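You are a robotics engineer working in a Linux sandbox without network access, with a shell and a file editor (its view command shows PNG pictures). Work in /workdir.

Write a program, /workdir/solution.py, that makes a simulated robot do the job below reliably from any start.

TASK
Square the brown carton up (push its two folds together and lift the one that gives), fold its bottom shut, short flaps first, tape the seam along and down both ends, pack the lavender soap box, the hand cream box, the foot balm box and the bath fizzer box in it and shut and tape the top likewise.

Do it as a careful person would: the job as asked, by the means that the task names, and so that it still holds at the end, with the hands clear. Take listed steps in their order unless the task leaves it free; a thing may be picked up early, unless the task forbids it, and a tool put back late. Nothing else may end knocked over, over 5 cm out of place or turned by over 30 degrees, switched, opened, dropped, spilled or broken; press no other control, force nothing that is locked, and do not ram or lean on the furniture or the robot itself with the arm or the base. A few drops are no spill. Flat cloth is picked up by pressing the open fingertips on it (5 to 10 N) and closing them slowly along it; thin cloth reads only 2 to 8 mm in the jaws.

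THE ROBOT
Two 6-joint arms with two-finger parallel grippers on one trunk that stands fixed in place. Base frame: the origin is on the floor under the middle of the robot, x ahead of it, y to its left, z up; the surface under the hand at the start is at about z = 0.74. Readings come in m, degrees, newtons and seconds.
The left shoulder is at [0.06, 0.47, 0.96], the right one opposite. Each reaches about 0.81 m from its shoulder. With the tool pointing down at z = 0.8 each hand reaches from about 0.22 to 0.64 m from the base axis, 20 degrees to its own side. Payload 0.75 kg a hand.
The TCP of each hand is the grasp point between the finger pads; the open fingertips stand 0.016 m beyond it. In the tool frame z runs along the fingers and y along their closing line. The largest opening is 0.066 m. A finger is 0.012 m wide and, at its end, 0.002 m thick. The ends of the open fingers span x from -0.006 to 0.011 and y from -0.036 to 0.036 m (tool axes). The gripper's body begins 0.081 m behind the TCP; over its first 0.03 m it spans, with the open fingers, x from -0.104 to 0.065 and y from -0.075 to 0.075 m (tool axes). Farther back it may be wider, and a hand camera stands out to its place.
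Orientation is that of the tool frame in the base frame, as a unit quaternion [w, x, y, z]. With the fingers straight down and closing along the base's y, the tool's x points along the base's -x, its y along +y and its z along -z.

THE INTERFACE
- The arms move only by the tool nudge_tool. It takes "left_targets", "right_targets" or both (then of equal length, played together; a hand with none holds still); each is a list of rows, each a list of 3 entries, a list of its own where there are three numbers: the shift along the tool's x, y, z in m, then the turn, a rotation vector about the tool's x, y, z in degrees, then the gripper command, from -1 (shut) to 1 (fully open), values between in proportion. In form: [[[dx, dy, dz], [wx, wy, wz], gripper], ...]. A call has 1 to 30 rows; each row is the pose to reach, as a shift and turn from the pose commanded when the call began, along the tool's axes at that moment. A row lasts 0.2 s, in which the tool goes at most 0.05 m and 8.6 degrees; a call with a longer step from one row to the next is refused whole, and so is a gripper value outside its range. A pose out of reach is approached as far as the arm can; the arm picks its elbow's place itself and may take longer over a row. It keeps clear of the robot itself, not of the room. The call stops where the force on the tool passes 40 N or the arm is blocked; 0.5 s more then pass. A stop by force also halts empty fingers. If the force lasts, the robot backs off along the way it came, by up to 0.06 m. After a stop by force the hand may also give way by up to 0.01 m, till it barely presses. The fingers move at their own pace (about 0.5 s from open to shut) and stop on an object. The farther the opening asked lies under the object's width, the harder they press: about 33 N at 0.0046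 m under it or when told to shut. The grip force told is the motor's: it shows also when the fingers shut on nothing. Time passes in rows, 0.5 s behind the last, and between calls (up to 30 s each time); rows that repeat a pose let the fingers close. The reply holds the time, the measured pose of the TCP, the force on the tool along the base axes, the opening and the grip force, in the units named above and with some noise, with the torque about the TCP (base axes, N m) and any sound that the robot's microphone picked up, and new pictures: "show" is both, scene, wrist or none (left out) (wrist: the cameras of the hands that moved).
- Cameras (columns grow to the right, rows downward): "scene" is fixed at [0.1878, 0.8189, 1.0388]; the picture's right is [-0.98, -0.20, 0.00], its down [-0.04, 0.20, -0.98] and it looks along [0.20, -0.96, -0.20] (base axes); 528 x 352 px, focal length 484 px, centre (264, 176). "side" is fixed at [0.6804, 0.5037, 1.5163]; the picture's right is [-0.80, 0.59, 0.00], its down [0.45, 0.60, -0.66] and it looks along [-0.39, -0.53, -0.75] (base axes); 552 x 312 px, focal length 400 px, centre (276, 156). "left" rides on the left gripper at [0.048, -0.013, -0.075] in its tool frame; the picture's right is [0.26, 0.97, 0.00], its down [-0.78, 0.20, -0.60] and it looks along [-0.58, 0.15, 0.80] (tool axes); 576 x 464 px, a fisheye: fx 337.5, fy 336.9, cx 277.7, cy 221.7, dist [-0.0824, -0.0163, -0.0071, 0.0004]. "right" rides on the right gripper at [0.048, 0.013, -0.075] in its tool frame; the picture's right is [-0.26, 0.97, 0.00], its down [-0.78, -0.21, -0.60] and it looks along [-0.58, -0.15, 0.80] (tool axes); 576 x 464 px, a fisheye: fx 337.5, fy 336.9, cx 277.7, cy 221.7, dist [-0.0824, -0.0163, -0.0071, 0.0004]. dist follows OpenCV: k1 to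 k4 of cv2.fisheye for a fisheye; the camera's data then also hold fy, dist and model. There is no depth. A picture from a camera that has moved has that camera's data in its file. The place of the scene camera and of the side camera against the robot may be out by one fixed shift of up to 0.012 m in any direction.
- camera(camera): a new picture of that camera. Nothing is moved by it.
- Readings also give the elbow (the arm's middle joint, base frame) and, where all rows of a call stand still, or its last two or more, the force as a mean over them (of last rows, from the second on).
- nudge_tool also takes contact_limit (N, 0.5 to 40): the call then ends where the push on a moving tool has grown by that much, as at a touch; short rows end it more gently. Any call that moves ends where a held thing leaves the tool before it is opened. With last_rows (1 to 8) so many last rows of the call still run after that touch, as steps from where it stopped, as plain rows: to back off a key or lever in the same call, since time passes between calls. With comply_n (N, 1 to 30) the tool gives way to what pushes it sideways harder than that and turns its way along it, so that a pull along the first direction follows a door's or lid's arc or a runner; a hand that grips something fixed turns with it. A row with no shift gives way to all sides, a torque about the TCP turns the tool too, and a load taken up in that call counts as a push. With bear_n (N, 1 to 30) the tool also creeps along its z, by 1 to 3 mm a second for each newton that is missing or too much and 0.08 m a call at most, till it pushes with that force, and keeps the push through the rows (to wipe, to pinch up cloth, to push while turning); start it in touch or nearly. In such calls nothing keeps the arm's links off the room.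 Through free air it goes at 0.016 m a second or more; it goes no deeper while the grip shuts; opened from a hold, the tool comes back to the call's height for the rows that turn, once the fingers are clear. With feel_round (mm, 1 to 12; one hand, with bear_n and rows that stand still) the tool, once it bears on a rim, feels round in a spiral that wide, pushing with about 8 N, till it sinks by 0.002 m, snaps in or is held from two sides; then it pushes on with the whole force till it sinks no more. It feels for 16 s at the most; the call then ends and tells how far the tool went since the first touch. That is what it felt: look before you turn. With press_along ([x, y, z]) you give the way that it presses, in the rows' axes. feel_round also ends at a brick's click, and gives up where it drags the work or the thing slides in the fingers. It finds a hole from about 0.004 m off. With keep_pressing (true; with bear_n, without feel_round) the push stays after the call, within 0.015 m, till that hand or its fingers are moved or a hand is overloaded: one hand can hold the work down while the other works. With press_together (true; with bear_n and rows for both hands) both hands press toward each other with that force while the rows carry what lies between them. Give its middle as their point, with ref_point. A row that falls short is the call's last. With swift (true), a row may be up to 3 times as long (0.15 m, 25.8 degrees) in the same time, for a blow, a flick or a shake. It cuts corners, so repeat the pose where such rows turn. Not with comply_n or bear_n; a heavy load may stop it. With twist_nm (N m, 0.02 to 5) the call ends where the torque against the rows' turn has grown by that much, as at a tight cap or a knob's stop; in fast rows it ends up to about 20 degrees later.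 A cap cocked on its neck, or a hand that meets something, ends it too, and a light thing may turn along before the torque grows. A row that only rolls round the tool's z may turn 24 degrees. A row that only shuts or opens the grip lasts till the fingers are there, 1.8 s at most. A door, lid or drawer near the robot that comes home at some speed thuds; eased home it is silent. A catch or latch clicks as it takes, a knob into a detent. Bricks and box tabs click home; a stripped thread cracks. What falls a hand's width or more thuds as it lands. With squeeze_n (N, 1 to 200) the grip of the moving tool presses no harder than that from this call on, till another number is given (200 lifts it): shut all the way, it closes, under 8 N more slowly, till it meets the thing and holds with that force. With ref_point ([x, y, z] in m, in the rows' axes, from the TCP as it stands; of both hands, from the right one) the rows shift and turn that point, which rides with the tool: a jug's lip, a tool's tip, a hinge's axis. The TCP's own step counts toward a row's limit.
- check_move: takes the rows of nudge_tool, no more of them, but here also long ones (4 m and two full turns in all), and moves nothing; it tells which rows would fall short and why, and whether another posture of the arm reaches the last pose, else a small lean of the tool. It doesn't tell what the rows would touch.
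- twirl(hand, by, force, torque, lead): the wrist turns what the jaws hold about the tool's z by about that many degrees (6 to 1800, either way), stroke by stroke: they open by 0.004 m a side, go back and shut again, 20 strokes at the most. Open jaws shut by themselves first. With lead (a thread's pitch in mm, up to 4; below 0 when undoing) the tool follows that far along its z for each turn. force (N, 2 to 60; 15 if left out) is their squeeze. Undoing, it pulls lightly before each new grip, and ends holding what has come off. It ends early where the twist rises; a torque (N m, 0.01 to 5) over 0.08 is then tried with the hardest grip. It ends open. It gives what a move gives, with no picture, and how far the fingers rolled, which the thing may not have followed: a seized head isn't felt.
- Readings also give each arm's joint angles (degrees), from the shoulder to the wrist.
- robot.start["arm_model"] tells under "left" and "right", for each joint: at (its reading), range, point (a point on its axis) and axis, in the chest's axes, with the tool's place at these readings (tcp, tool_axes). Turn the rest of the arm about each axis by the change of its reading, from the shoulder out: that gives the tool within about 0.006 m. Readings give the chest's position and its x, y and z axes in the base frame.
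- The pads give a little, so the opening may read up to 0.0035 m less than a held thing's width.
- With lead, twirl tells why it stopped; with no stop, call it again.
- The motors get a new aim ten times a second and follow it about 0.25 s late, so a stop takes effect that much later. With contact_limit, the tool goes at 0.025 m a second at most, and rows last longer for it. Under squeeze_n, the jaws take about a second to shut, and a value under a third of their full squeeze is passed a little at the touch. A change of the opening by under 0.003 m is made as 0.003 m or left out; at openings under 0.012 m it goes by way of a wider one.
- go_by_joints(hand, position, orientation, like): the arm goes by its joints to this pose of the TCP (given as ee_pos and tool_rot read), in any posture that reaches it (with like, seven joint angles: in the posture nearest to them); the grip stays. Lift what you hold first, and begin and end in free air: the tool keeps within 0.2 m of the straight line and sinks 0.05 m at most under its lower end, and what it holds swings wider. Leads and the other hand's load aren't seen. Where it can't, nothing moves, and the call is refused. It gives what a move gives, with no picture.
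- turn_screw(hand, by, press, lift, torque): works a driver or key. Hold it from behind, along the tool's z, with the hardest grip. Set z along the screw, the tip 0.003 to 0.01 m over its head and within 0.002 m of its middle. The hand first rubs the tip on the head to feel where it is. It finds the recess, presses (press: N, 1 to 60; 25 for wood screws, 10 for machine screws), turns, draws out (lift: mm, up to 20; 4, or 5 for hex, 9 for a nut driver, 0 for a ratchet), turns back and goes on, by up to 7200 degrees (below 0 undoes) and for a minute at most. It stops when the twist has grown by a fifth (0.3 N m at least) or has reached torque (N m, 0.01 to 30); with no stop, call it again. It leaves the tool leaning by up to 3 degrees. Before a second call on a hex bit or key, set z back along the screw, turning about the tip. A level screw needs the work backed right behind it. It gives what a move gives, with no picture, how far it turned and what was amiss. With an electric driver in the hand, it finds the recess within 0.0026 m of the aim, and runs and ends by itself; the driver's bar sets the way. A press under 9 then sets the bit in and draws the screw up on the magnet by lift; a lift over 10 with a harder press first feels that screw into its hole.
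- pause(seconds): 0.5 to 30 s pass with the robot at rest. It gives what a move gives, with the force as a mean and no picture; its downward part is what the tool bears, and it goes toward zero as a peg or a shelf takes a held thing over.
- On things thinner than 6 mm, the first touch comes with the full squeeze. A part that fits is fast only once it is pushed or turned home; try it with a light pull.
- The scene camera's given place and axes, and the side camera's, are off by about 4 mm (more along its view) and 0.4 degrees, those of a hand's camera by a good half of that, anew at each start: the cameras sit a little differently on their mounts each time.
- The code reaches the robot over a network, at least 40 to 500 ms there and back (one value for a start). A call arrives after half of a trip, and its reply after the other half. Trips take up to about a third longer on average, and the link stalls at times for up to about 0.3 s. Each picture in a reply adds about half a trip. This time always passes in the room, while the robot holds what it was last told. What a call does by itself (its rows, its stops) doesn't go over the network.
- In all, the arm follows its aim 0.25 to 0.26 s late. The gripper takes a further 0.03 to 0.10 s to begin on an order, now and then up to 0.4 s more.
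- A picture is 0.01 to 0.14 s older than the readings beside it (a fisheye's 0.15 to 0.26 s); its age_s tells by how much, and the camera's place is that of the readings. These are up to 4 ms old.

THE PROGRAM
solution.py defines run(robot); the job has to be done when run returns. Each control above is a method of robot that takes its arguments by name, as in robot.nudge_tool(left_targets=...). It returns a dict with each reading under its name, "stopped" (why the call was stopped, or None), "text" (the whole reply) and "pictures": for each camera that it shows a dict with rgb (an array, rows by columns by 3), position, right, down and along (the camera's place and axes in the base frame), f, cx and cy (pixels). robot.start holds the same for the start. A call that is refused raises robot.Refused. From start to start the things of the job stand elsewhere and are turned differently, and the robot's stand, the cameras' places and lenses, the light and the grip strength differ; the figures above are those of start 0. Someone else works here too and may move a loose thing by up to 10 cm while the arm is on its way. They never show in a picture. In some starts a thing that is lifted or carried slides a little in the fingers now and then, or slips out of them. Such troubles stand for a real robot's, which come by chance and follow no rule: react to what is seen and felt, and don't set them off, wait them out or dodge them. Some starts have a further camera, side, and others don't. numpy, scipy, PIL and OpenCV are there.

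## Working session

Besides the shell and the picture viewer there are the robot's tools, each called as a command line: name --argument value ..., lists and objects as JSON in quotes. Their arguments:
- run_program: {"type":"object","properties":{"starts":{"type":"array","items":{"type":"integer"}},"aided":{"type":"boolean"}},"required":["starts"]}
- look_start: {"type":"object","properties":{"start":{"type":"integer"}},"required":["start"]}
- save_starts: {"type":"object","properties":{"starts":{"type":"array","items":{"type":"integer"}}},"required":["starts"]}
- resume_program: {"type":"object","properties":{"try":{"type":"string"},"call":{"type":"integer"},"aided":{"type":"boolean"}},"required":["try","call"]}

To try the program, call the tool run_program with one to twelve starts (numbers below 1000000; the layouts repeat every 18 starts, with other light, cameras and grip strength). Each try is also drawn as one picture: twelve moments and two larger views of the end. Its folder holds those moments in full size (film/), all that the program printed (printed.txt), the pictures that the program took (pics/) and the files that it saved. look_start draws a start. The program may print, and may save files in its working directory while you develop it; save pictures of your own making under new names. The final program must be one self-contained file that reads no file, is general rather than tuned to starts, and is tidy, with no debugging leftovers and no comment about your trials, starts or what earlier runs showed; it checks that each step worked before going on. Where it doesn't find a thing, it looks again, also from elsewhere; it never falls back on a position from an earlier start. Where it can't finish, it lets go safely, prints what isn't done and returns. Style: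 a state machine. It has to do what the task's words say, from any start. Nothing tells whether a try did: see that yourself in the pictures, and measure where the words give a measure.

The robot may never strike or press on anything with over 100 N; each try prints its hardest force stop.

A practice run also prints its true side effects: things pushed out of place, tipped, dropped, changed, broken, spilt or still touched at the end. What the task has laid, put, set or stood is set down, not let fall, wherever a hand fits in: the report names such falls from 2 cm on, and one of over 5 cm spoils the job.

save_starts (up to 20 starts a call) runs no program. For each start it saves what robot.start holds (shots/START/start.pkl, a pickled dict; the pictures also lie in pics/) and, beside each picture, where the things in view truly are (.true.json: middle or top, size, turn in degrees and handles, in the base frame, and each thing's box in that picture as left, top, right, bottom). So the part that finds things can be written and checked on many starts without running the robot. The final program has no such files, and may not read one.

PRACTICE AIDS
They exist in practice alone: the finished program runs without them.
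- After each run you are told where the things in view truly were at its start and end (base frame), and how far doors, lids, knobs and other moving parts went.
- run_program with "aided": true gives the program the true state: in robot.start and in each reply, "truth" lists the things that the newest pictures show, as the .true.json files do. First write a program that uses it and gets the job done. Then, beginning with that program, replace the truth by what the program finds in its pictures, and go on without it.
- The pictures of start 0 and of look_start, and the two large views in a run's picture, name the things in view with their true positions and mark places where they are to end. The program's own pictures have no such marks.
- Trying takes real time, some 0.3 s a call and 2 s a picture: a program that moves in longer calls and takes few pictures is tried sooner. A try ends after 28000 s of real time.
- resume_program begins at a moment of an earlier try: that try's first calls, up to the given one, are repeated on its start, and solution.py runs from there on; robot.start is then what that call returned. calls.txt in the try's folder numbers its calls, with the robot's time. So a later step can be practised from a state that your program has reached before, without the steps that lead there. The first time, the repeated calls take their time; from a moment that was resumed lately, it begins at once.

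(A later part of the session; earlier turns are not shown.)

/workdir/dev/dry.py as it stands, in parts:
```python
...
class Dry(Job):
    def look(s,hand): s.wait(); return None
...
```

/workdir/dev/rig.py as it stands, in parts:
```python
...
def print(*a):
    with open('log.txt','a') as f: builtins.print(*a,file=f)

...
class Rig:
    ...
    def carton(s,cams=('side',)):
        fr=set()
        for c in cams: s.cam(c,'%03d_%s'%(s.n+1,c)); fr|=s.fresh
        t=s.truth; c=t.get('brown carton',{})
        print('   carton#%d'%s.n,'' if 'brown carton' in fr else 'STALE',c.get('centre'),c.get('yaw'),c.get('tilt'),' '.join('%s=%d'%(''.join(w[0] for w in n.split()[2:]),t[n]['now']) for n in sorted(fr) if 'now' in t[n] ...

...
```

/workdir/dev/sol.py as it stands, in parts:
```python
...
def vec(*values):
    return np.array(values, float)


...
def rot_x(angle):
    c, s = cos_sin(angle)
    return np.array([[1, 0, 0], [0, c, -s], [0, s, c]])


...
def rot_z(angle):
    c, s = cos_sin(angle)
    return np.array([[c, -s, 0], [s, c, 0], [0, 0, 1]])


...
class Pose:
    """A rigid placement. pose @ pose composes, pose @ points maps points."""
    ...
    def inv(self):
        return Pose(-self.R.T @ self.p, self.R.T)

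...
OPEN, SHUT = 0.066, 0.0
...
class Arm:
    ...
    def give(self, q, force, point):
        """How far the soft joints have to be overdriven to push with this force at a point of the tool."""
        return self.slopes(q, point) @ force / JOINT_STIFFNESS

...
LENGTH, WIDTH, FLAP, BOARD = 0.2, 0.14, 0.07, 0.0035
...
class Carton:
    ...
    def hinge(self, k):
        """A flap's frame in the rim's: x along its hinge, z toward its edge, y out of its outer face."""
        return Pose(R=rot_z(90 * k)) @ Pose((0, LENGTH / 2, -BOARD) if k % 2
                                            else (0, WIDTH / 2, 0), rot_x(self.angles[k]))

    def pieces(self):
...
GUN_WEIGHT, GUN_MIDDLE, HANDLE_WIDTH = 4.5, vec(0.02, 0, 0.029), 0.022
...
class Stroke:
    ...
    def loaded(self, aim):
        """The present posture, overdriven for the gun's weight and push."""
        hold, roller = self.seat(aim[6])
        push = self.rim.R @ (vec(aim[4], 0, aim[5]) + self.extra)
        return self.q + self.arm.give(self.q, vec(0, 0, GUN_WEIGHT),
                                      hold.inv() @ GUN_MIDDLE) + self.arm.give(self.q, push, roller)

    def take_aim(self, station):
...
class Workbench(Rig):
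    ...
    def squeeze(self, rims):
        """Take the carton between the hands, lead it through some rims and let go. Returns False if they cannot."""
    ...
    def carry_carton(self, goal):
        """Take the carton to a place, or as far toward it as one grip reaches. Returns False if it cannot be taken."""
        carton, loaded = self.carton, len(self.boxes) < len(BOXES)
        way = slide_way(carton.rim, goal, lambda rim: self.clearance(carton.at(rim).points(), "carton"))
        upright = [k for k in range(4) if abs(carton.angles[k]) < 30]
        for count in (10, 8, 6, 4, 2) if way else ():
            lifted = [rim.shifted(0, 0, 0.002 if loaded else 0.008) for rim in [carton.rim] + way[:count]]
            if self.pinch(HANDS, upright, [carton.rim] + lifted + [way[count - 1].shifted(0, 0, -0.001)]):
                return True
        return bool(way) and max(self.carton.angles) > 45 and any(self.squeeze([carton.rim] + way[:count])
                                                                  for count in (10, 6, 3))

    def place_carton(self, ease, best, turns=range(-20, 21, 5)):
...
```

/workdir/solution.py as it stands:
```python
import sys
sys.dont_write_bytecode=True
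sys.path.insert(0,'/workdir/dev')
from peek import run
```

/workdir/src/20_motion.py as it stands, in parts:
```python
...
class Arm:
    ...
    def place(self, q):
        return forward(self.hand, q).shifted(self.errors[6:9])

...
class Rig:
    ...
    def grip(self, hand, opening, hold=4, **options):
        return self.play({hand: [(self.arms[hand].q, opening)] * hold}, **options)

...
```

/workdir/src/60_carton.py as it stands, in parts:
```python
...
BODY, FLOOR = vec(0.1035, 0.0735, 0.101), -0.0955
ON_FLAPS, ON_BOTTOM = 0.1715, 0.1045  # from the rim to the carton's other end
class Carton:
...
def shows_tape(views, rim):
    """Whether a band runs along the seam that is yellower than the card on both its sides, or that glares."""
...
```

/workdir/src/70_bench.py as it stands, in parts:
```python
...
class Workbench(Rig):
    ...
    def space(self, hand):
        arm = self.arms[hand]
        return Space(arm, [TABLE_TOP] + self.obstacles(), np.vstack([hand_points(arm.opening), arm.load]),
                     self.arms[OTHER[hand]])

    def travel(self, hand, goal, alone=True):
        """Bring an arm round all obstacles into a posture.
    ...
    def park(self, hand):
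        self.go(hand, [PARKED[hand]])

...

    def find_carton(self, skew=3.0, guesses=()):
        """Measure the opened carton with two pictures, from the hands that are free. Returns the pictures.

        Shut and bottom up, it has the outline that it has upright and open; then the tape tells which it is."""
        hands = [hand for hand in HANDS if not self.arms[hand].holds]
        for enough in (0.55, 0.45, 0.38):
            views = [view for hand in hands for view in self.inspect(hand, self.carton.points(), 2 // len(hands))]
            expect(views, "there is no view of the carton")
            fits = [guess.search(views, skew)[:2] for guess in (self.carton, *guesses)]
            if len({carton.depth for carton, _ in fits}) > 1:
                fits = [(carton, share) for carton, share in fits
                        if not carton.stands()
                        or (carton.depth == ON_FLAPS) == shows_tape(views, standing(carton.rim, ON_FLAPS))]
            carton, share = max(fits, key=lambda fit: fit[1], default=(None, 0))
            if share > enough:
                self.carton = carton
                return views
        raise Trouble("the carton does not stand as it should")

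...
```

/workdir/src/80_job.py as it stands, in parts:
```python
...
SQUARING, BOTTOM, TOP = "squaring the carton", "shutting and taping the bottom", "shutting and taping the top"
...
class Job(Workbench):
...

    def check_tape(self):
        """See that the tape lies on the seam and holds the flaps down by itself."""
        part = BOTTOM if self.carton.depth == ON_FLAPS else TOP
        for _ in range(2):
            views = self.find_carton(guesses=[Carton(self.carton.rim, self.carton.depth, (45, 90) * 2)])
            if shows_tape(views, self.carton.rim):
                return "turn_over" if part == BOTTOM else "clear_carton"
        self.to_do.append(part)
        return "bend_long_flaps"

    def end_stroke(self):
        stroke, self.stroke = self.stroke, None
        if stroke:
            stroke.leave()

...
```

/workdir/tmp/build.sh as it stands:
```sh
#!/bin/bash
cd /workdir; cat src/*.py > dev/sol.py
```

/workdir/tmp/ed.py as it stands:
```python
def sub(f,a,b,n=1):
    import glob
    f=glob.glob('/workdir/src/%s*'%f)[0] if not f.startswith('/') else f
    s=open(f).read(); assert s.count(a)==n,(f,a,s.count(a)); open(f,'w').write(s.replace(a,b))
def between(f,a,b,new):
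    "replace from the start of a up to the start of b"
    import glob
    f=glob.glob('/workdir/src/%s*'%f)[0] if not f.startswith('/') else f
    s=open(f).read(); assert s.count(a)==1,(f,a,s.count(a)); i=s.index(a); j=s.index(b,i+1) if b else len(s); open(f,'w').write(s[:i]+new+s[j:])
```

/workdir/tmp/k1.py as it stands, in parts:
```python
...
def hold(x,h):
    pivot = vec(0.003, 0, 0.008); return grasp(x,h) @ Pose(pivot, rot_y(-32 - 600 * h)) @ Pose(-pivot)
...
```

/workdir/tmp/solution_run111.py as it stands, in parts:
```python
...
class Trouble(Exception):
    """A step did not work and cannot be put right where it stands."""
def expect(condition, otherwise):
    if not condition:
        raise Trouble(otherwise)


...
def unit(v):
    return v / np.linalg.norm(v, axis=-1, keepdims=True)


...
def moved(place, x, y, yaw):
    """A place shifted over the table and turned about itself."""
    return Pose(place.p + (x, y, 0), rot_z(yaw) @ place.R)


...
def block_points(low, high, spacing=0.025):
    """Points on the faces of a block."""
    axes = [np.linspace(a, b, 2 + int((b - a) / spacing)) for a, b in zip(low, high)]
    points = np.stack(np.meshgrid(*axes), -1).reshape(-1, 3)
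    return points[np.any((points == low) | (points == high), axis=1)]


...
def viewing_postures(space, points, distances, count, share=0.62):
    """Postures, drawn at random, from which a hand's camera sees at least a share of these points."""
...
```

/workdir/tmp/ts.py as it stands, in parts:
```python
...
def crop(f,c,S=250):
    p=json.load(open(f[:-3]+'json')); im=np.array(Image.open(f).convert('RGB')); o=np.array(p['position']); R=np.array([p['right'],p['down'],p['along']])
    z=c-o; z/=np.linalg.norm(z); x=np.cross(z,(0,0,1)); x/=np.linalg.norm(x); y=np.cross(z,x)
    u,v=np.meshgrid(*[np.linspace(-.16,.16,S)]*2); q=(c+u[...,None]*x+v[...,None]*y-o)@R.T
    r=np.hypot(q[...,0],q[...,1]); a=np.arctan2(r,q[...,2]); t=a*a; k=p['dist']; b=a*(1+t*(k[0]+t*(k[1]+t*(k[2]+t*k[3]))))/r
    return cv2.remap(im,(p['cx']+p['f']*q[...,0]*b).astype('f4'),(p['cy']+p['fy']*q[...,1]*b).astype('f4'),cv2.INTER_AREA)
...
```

View /tmp/ts1.png

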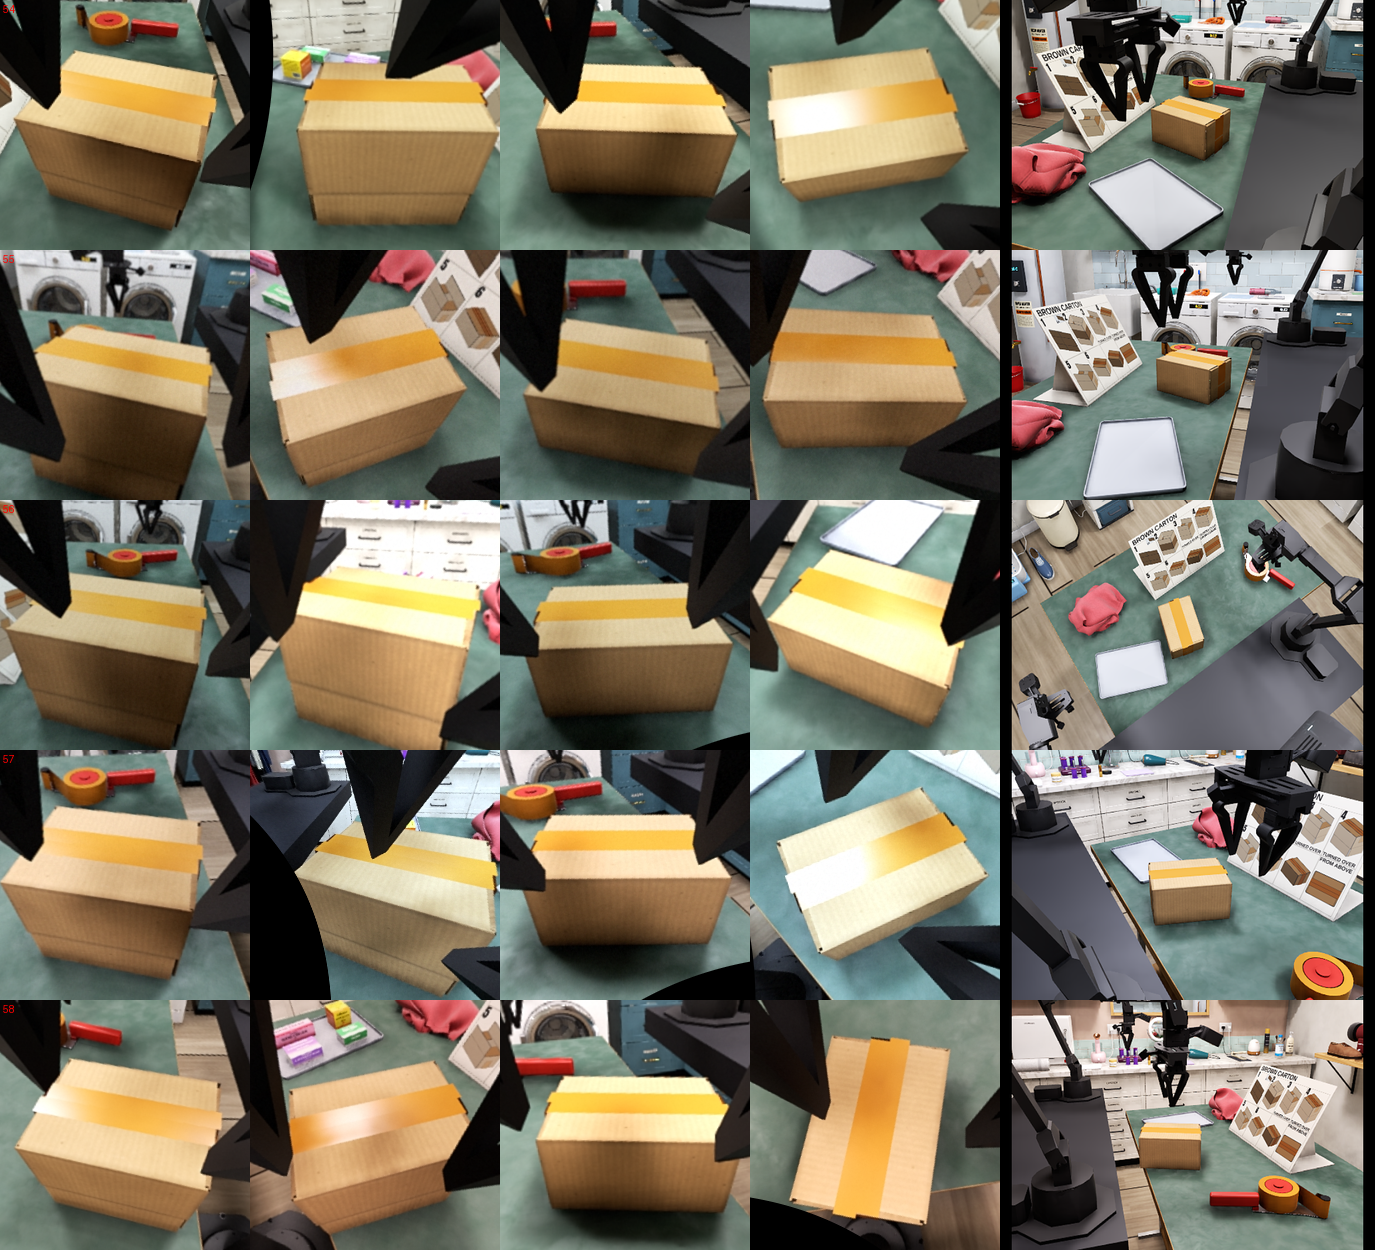

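View /tmp/ts.png

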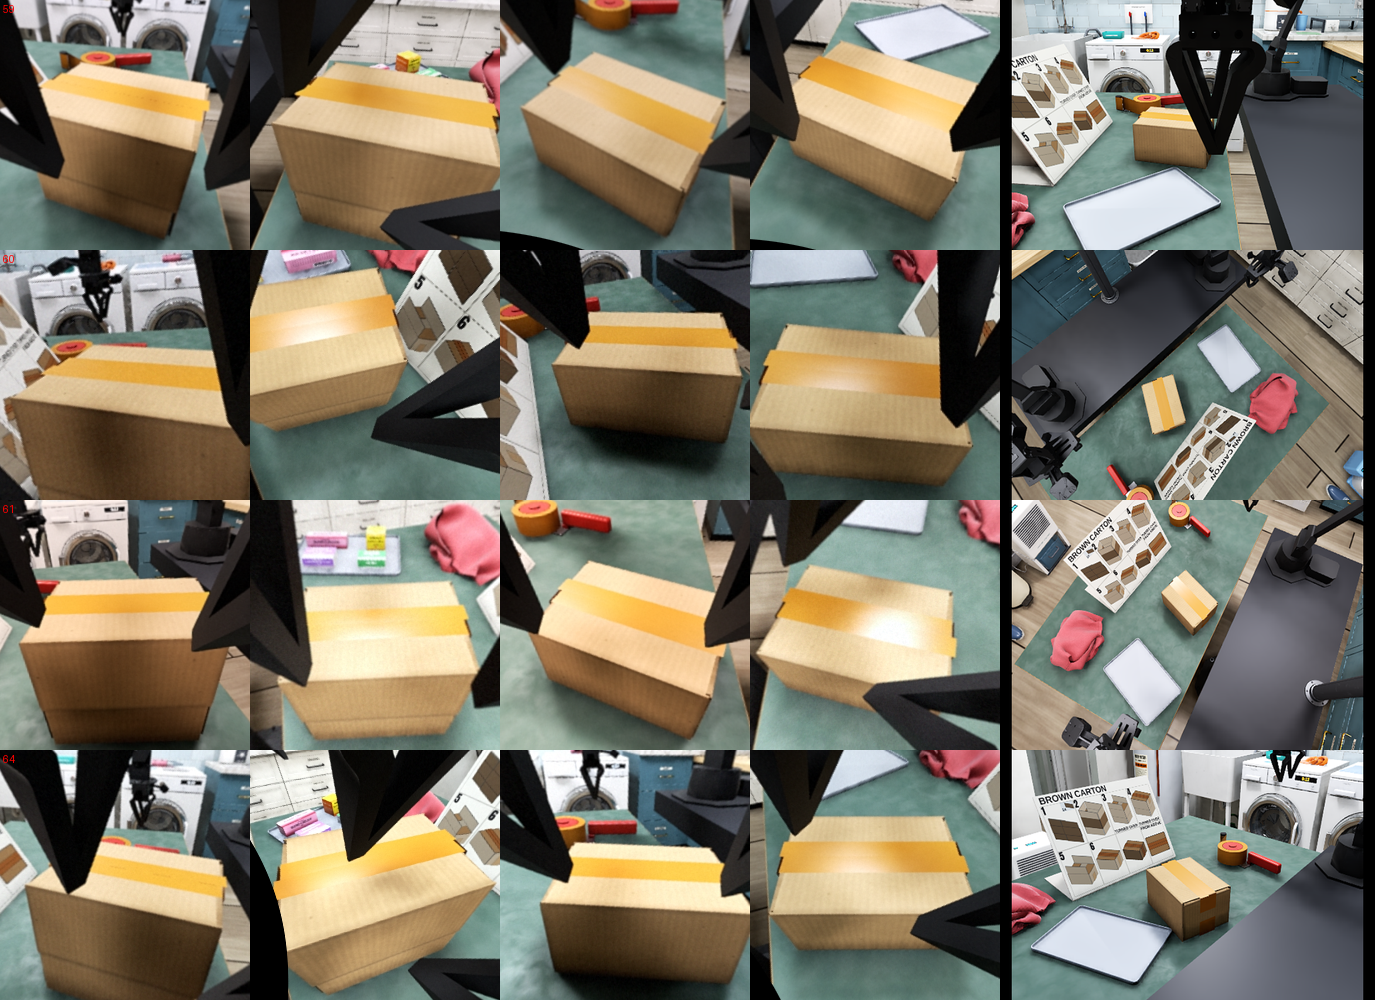

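```bash
cd /workdir && ls runs/*/t_*_far.png | cut -d/ -f2 | cut -c1-3 | uniq -c | tr '\n' ' '; sed -n '/^def shows_tape/,/^$/p;/^def tape_/,/^$/p' src/60_carton.py; sed -n 118,160p src/60_carton.py; python3 - <<'EOF'
import glob
from PIL import Image, ImageDraw
import numpy as np
F=sorted(glob.glob('/workdir/runs/107*/t_*.png'))+sorted(glob.glob('/workdir/runs/102*/t_*.png'))
m=Image.new('RGB',(1280,130*((len(F)+7)//8)))
for k,f in enumerate(F):
    i=Image.open(f).crop((0,0,390,320)).resize((156,128),Image.LANCZOS); ImageDraw.Draw(i).text((70,2),f.split('start')[1][:2]+f[-9:-4],fill='blue'); m.paste(i,(160*(k%8),130*(k//8)))
m.save('/tmp/m.png')
EOF
```

```text
      1 059       1 069       4 078       6 079       1 081       1 082       8 083       1 086       4 089       6 090       1 093       5 096       1 097       9 098       9 099      12 102      18 107 def shows_tape(views, rim):
    """Whether a band runs along the seam that is yellower than the card on both its sides, or that glares."""
    for view, middle in product(views, np.arange(-0.018, 0.019, 0.003)):
        grid = rim @ np.array([[(x, middle + y, BOARD) for x in np.linspace(-0.085, 0.085, 30)]
                               for y in (-0.035, -0.015, 0.015, 0.035)])
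        red, _, blue = view.sample(view.colours(), grid).transpose(2, 0, 1)
        a, b, c, d = (red - blue) / (red + blue + 20)
        contrast = np.sqrt(np.maximum((b - a) * (c - d), 0)) - 2 * np.abs(a - d)
        if np.percentile(contrast * view.shows(view.project(grid)).all(0), 75) > 0.04:
            return True
    return False

    def pinch(self, k, lean, roll, bend):
        """The tool pose, in the rim's frame, that holds a flap by its edge and bends it a little."""
        return self.hinge(k) @ Pose(R=rot_x(bend)) @ Pose((0, BOARD / 2, FLAP - 0.011), aim(0, lean, roll))


def shows_tape(views, rim):
    """Whether a band runs along the seam that is yellower than the card on both its sides, or that glares."""
    for view, middle in product(views, np.arange(-0.018, 0.019, 0.003)):
        grid = rim @ np.array([[(x, middle + y, BOARD) for x in np.linspace(-0.085, 0.085, 30)]
                               for y in (-0.035, -0.015, 0.015, 0.035)])
        red, _, blue = view.sample(view.colours(), grid).transpose(2, 0, 1)
        a, b, c, d = (red - blue) / (red + blue + 20)
        contrast = np.sqrt(np.maximum((b - a) * (c - d), 0)) - 2 * np.abs(a - d)
        if np.percentile(contrast * view.shows(view.project(grid)).all(0), 75) > 0.04:
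            return True
    return False


def lying(skew):
    """The bottom's rim in the frame of the flat carton, when that has been opened to within so much of square."""
    return Pose((BODY[1] * cos_sin(skew)[1], -BODY[2] / 2, BODY[1]), rot_x(90))


def half_open(flat):
    """The carton as it springs back after its walls have been lifted upright once."""
    return Carton(flat @ lying(57), ON_FLAPS, skew=57)


def standing(place, depth):
    """The rim of a carton that stands at a place on the table."""
    return Pose((*place.p[:2], TABLE + depth), rot_z(place.yaw))


def tumbled(carton, axle, R, lift):
    """The rim of a carton that is turned about a point of its own, which stays over its place, just off the table."""
    rim = placed(axle, R, carton.rim @ axle)
    return rim.shifted(0, 0, TABLE + lift - np.vstack(carton.at(rim).parts())[:, 2].min())
```

View /tmp/m.png

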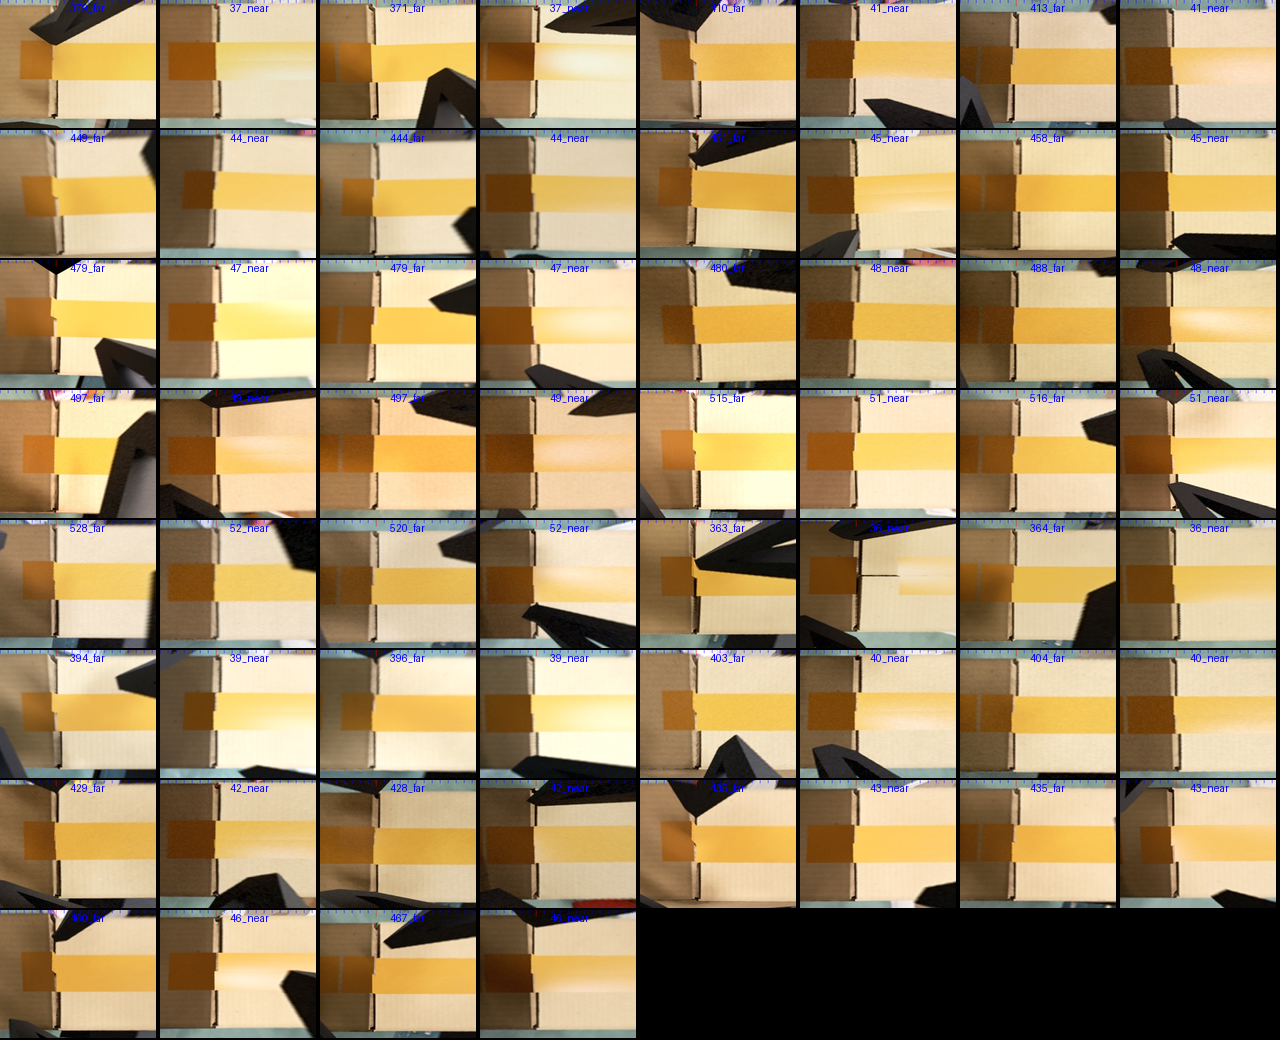

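```bash
cd /workdir && grep -n "shows_tape" src/*.py dev/*.py | grep -v "^dev/sol"; grep -n "^[A-Z]" src/60_carton.py; python3 - <<'EOF'
import glob,cv2
from PIL import Image
import numpy as np
F=[f for r in ('098','099','102','107') for f in sorted(glob.glob('/workdir/runs/%s*/t_*.png'%r))]
def score(im,s0,s1):
    best=-1
    for m in np.arange(-.018,.019,.003):
        g=np.array([[im[int((m+y+.08)/.0005),int((s+.07)/.0005)] for s in np.linspace(s0,s1,30)] for y in (-.035,-.015,.015,.035)])
        red,_,blue=g.transpose(2,0,1); a,b,c,d=(red-blue)/(red+blue+20)
        best=max(best,np.percentile(np.sqrt(np.maximum((b-a)*(c-d),0))-2*np.abs(a-d),75))
    return best
P=[];N=[]
for f in F:
    im=cv2.GaussianBlur(255*(np.array(Image.open(f))/255.)**(4/3),(0,0),1.2)
    P.append(score(im,-.0335,-.0185))
    if 'far' in f and int(f.split('t_')[-1][:3])<480: N.append(score(im,-.069,-.058))
print(np.round(np.sort(P),2)); print(np.round(np.sort(N),3)); print([F[i] for i in np.argsort(P)[:3]])
EOF
```

```text
src/60_carton.py:123:def shows_tape(views, rim):
src/70_bench.py:216:                        or (carton.depth == ON_FLAPS) == shows_tape(views, standing(carton.rim, ON_FLAPS))]
src/80_job.py:351:            if shows_tape(views, self.carton.rim):
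dev/dry.py:10:sol.expect=expect_; sol.measure_hold=lambda *a:GUN_HOLD; sol.shows_tape=lambda *a:True
7:BODY, FLOOR = vec(0.1035, 0.0735, 0.101), -0.0955
8:ON_FLAPS, ON_BOTTOM = 0.1715, 0.1045  # from the rim to the carton's other end
[0.14 0.15 0.16 0.16 0.16 0.18 0.18 0.2  0.2  0.2  0.2  0.21 0.22 0.22
 0.23 0.25 0.25 0.25 0.25 0.25 0.26 0.26 0.26 0.27 0.27 0.27 0.27 0.27
 0.27 0.27 0.28 0.29 0.29 0.29 0.29 0.29 0.29 0.29 0.29 0.29 0.29 0.29
 0.29 0.29 0.3  0.3  0.3  0.3  0.3  0.3  0.3  0.31 0.32 0.32 0.32 0.32
 0.32 0.32 0.33 0.33 0.33 0.34 0.34 0.34 0.34 0.34 0.34 0.35 0.35 0.35
 0.35 0.35 0.36 0.36 0.37 0.37 0.37 0.37 0.37 0.37 0.38 0.38 0.39 0.39
 0.39 0.39 0.39 0.39 0.4  0.4  0.4  0.41 0.41 0.42 0.42 0.43]
[-0.077 -0.071 -0.067 -0.038 -0.037 -0.03  -0.026 -0.009 -0.007 -0.003
 -0.002 -0.     0.001  0.004  0.004  0.006  0.019  0.024  0.03   0.108
  0.157  0.158]
['/workdir/runs/107_start47/t_429_far.png', '/workdir/runs/107_start37/t_781_far.png', '/workdir/runs/107_start49/t_757_far.png']
```

```bash
cd /workdir/tmp && python3 - <<'EOF'
from ed import *
sub('60','''def shows_tape(views, rim):
    """Whether a band runs along the seam that is yellower than the card on both its sides, or that glares."""
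    for view, middle in product(views, np.arange(-0.018, 0.019, 0.003)):
        grid = rim @ np.array([[(x, middle + y, BOARD) for x in np.linspace(-0.085, 0.085, 30)]
                               for y in (-0.035, -0.015, 0.015, 0.035)])
''','''def shows_tape(views, rim, line=SEAM_LINE):
    """Whether a band runs along a line that is yellower than the card on both its sides, or that glares."""
    for view, middle in product(views, np.arange(-0.018, 0.019, 0.003)):
        grid = rim @ np.array([line + (0, middle + y, 0) for y in (-0.035, -0.015, 0.015, 0.035)])
''')
sub('60','''# from the rim to the carton's other end
''','''# from the rim to the carton's other end
SEAM_LINE = np.linspace((-0.085, 0, BOARD), (0.085, 0, BOARD), 30)
END_LINE = np.linspace((BODY[0], 0, -0.015), (BODY[0], 0, -0.03), 30)
''')
sub('70','''    def find_carton(self,''','''    def end_is_taped(self, rim):
        """Look at the end wall that faces along a rim's x, from as far out as the right hand gets."""
        arm, points = self.right, rim @ block_points((0.06, -0.04, -0.05), (BODY[0], 0.04, 0))

        def outward(q):
            return unit(rim.inv() @ (arm.place(q) @ arm.lens.mount.p) - END_LINE[0])[0]

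        self.grip("right", OPEN, 1)
        for _ in range(3):
            postures = viewing_postures(self.space("right"), points, (0.16, 0.3), 150, 0.9)
            expect(postures, "there is no view of the carton's end")
            self.travel("right", max(postures, key=outward))
            if shows_tape([self.look("right")], rim, END_LINE):
                return True
        return False

    def find_carton(self,''')
between('80','''    def check_tape(self):''','''    def end_stroke(self):''','''    def check_tape(self):
        """See that the tape holds the flaps down by itself, lies on the seam and runs down both ends."""
        part = BOTTOM if self.carton.depth == ON_FLAPS else TOP
        for _ in range(2):
            views = self.find_carton(guesses=[Carton(self.carton.rim, self.carton.depth, (45, 90) * 2)])
            rim = self.carton.rim
            self.park("left")
            if shows_tape(views, rim) and all(self.end_is_taped(moved(rim, 0, 0, turn)) for turn in (180, 0)):
                return "turn_over" if part == BOTTOM else "clear_carton"
        self.to_do.append(part)
        raise Trouble("the tape does not run along the seam and down both ends")

''')
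EOF
cd ..; grep -n -A16 "def check_tape" src/80_job.py; cat tmp/ed.py; sed -n '/def find_carton/,/def right_gun/p' src/70_bench.py; sed -n '/def outermost/,/^$/p;/def mishaps/,/^$/p' src/60_carton.py; cat dev/dry.py | cut -c1-200
```

```text
346:    def check_tape(self):
347-        """See that the tape holds the flaps down by itself, lies on the seam and runs down both ends."""
348-        part = BOTTOM if self.carton.depth == ON_FLAPS else TOP
349-        for _ in range(2):
350-            views = self.find_carton(guesses=[Carton(self.carton.rim, self.carton.depth, (45, 90) * 2)])
351-            rim = self.carton.rim
352-            self.park("left")
353-            if shows_tape(views, rim) and all(self.end_is_taped(moved(rim, 0, 0, turn)) for turn in (180, 0)):
354-                return "turn_over" if part == BOTTOM else "clear_carton"
355-        self.to_do.append(part)
356-        raise Trouble("the tape does not run along the seam and down both ends")
357-
358-    def end_stroke(self):
359-        stroke, self.stroke = self.stroke, None
360-        if stroke:
361-            stroke.leave()
362-
def sub(f,a,b,n=1):
    import glob
    f=glob.glob('/workdir/src/%s*'%f)[0] if not f.startswith('/') else f
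    s=open(f).read(); assert s.count(a)==n,(f,a,s.count(a)); open(f,'w').write(s.replace(a,b))
def between(f,a,b,new):
    "replace from the start of a up to the start of b"
    import glob
    f=glob.glob('/workdir/src/%s*'%f)[0] if not f.startswith('/') else f
    s=open(f).read(); assert s.count(a)==1,(f,a,s.count(a)); i=s.index(a); j=s.index(b,i+1) if b else len(s); open(f,'w').write(s[:i]+new+s[j:])
    def find_carton(self, skew=3.0, guesses=()):
        """Measure the opened carton with two pictures, from the hands that are free. Returns the pictures.

        Shut and bottom up, it has the outline that it has upright and open; then the tape tells which it is."""
        hands = [hand for hand in HANDS if not self.arms[hand].holds]
        for enough in (0.55, 0.45, 0.38):
            views = [view for hand in hands for view in self.inspect(hand, self.carton.points(), 2 // len(hands))]
            expect(views, "there is no view of the carton")
            fits = [guess.search(views, skew)[:2] for guess in (self.carton, *guesses)]
            if len({carton.depth for carton, _ in fits}) > 1:
                fits = [(carton, share) for carton, share in fits
                        if not carton.stands()
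                        or (carton.depth == ON_FLAPS) == shows_tape(views, standing(carton.rim, ON_FLAPS))]
            carton, share = max(fits, key=lambda fit: fit[1], default=(None, 0))
            if share > enough:
                self.carton = carton
                return views
        raise Trouble("the carton does not stand as it should")

    # Shifting things.

    def eased(self, hand, frame, force):
        """The frame of a piece of work, raised so far that a hand pressing down in it does so with no more
        than this force."""
        arm = self.arms[hand]
        return frame.shifted(0, 0, -min(arm.lack(force), 0) * np.linalg.inv(arm.stiffness(FINGERTIP))[2, 2])

    def gun_at_hand(self):
        """Whether the tape gun lies roll upward, with room for the hand over its handle."""
        path = [self.gun @ GUN_GRASP.shifted(0, 0, height) for height in (0.15, 0)]
        return (self.gun.R[2, 2] > 0.999 and best_track(self.right, path, -0.5)
                and self.clearance(np.vstack([pose @ hand_points(OPEN) for pose in path]), "tape gun") > 0.003)

    def gun_is_home(self):
        return np.all(np.array(self.gun.gap(self.gun_home or self.gun)) < (0.035, 20))

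    def take_gun(self):
        """Take the tape gun by its handle, lightly at first, so that it swivels all the way."""
        for _ in range(3):
            expect(self.gun_at_hand(), "the tape gun cannot be taken as it lies")
            grasp = self.gun @ GUN_GRASP
            self.go("right", [grasp.shifted(0, 0, 0.09), grasp], OPEN)
            place, share = fit_gun([self.look("right")], self.gun)
            if share > 0.4 and place.gap(self.gun)[0] < 0.015:
                break
            self.find_gun([])
        else:
            raise Trouble("the tape gun does not lie where it was seen")
        self.gun, grasp = place, place @ GUN_GRASP
        self.move(right=[grasp.shifted(0, 0, 0.05), grasp.shifted(0, 0, 0.01)], speed=0.06, opening=0.046)
        self.settle("right")
        self.move(right=grasp, speed=0.025, hold=1)
        self.settle("right", within=0.003)
        self.grip("right", SHUT, 8, squeeze_n=SWIVEL_SQUEEZE)
        expect(abs(self.right.width - HANDLE_WIDTH) < 0.005, "the fingers are not on the gun's handle")
        self.gun_home = self.gun_home or place
        self.right.holds, self.right.load, self.right.source = "tape gun", GUN_LOAD, self.gun_home @ GUN_GRASP
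        self.move(right=grasp.shifted(0, 0, 0.15), speed=0.05, hold=2)
        self.grip("right", SHUT, 4, squeeze_n=200)

    def put_back(self, hand):
        """Set what a hand holds down where it belongs."""
        arm = self.arms[hand]
        self.go(hand, [arm.source.shifted(0, 0, 0.17), arm.source])
        self.move(**{hand: arm.source.shifted(0, 0, 0.05)}, speed=0.05)
        self.lead(**{hand: arm.source}, speed=0.025, hold=1, contact_limit=15)
        self.grip(hand, min(arm.width + 0.028, OPEN), 3, squeeze_n=200)
        if arm.holds == "tape gun":
            self.gun = self.gun_home
        arm.holds, arm.load = None, NO_LOAD
        self.rise(hand, height=0.1)

    def draw_gun(self):
        """With a fingertip on its roll, draw the tape gun into the open; if it stands on its edge, tip it over to where
        there is room."""
        gun, lean = self.gun, abs(self.gun.R[2, 2])
        top = gun @ ROLL + (0, 0, np.interp(lean, (0, 0.5, 1), (0.054, 0.06, 0.028)))

        def room(shift):
            return self.clearance(gun @ GUN_POINTS + shift, "tape gun")

        if lean < 0.3:
            shift = max((side * gun.R[:, 2] * (1, 1, 0) for side in (-0.07, 0.06)),
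                        key=lambda shift: min(room(shift), 0.01))
            way = [Pose(top + shift)]
        else:
            shift = (GUN_PLACE.p - top) * (1, 1, 0)
            shift *= min(0.18 / np.linalg.norm(shift), 1)
            way = slide_way(Pose(top), Pose(top + shift), lambda place: room(place.p - top))
        spots = [top] + [point + (0, 0, 0.016) for point in gun @ HANDLE_LINE[::-5] if lean > 0.9]
        grips = product(spots - top,
                        [aim(*angles) for angles in product((0, 45, -45, 90), (10, 25, 40), (180, 90, -90))])
        expect(way and self.slide([Pose(top)] + way, {"right": grips}, 11, "tape gun"), "the tape gun is out of reach")
        self.gun = gun.shifted(shift)

    def right_gun(self):
    def outermost(self):
        """An angle that lies outside both long flaps."""
        return min(*self.angles[::2], 0) - 5

    def mishaps(self, taped):
        """The other ways in which the carton may stand after a step that was left unfinished."""
        if taped and self.depth == ON_FLAPS:
            return self.at(flipped(self, 0 if self.stands() else -90, 0)).turnings()
        if not self.stands():
            return [self.skewed(skew) for skew in (0, 28, 57)] + [Carton(standing(self.rim, ON_FLAPS), ON_FLAPS)]
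        return [Carton(self.rim, self.depth, (long, short) * 2)
                for long, short in ((-70, 0), (0, 0), (-60, 80), (0, 80), (45, 90), (90, 90))]

"""planning dry run on pickled layouts: python3 dev/dry.py run k"""
import sys,time,os; sys.dont_write_bytecode=True; sys.path.insert(0,'/workdir/dev')
import sol
from sol import *
import fake,pickle,lab
np.set_printoptions(precision=3,suppress=True,linewidth=170)
SOFT=('fingers','long flaps do','not square','come down','held up')
def expect_(c,m):
    if not c and not any(w in m for w in SOFT): raise Trouble(m)
sol.expect=expect_; sol.measure_hold=lambda *a:GUN_HOLD; sol.shows_tape=lambda *a:True
class Dry(Job):
    def look(s,hand): s.wait(); return None
    def inspect(s,hand,points,count=1):
        v=Job.inspect(s,hand,points,count)
        if len(v)<count: print('    FEW VIEWS',hand,len(v))
        return v
    def step(s,state):
        s.visits[state]+=1; return getattr(s,state)()
    def find_carton(s,*a,**k):
        for h in HANDS: s.inspect(h,s.carton.points())
    def find_gun(s,v):
        if v: Job.find_gun(s,v)
    def find_tray(s,v): pass
    def sight(s,hand,name,count): s.park(hand); return count
    def learn(s): pass
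    def find_boxes(s,v,n):
        if not s.boxes: Job.find_boxes(s,v,n)
    def carry_carton(s,goal):
        a=s.carton.rim; r=Job.carry_carton(s,goal); print('    carry',a.p,round(a.yaw),'->',s.carton.rim.p,round(s.carton.rim.yaw),'goal',goal.p,round(goal.yaw)); return r
    def pinch(s,h,f,rims,b=0):
        r=Job.pinch(s,h,f,rims,b)
        if r: print('    pinched to',rims[-1].p,round(rims[-1].yaw))
        return r
    def slide(s,way,grips,*a,**k):
        r=Job.slide(s,way,grips,*a,**k); print('    slide',list(grips),way[0].p,round(way[0].yaw),'->',way[-1].p,round(way[-1].yaw),r); return r
    def tape(s): s.go("right", taping_plan(s.carton.rim)[0][2]); return "tape_end"
    def tape_end(s): s.stroke=None; s.rise('right',height=.1); return 'return_gun'
if __name__=='__main__':
  for k in sys.argv[2:]:
    j,t=pickle.load(open(f'/workdir/runs/{sys.argv[1]}_start{k}/job.pkl','rb')); f=fake.Fake('start1')
    f.cmd={h:a.sent for h,a in j.arms.items()}; f.q={h:a.read_joints() for h,a in j.arms.items()}
    s=Dry(f); s.__dict__.update({n:v for n,v in j.__dict__.items() if n not in('robot','things')})
    for a in s.arms.values(): a.holds=None; a.source=None; a.unsure=False
    Arm.has_grip=lambda a:True
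    state='take_stock'; print('=== layout',k); f0,m0=sol.fit_gun,sol.match_top
    try:
      while state:
        t0=time.process_time(); r0=f.r['time']; sol.print=lambda *a:None; was=state; state=s.step(state)
        if was=='take_stock': sol.fit_gun=lambda v,g:(g,1); sol.match_top=lambda v,b,n,*a:(n,1); print('  gun',s.gun.p,round(s.gun.yaw),'table',s.table.outline[:,0].min(0),s.table.outline[:,0].max(0))
        extra=''
        if was=='sight_flat': extra=s.squaring_ease(s.flat)
        if was=='fold_long_flaps': extra=s.closing_ease(s.carton)
        print('  %s cpu %.0f robot %.0f'%(was,time.process_time()-t0,f.r['time']-r0),extra)
        if s.visits[was]>6: raise Trouble('loop')
    except Trouble as e: print('  TROUBLE in',state,e)
    s.robot=None; pickle.dump((s,state),open(f'/tmp/dry{k}.pkl','wb')); sol.fit_gun,sol.match_top=f0,m0
```

```bash
cd /workdir/tmp && python3 - <<'EOF'
from ed import *
sub('60','''        return Pose(R=rot_z(90 * k)) @ Pose((0, LENGTH / 2, -BOARD) if k % 2
                                            else (0, WIDTH / 2, 0), rot_x(self.angles[k]))
''','''        middle = (0, LENGTH / 2, -BOARD) if k % 2 else (0, WIDTH / 2, 0)
        return Pose(R=rot_z(90 * k)) @ Pose(middle, rot_x(self.angles[k]))
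''')
sub('65','''        return self.q + self.arm.give(self.q, vec(0, 0, GUN_WEIGHT),
                                      hold.inv() @ GUN_MIDDLE) + self.arm.give(self.q, push, roller)
''','''        return (self.q + self.arm.give(self.q, vec(0, 0, GUN_WEIGHT), hold.inv() @ GUN_MIDDLE)
                + self.arm.give(self.q, push, roller))
''')
sub('70','''        return bool(way) and max(self.carton.angles) > 45 and any(self.squeeze([carton.rim] + way[:count])
                                                                  for count in (10, 6, 3))
''','''        return (bool(way) and max(self.carton.angles) > 45
                and any(self.squeeze([carton.rim] + way[:count]) for count in (10, 6, 3)))
''')
EOF
cd ..; bash tmp/build.sh; python3 tmp/lint.py; cp dev/sol.py solution.py; python3 -c "import solution"; sed -i "s/^UNTIL=.*/UNTIL=[]/" dev/cfg.py
```

```text
lines 3027 max len 120
over120 []
trailing []
no doc __init__ 205
unused local is_mat b
no doc __init__ 989
```

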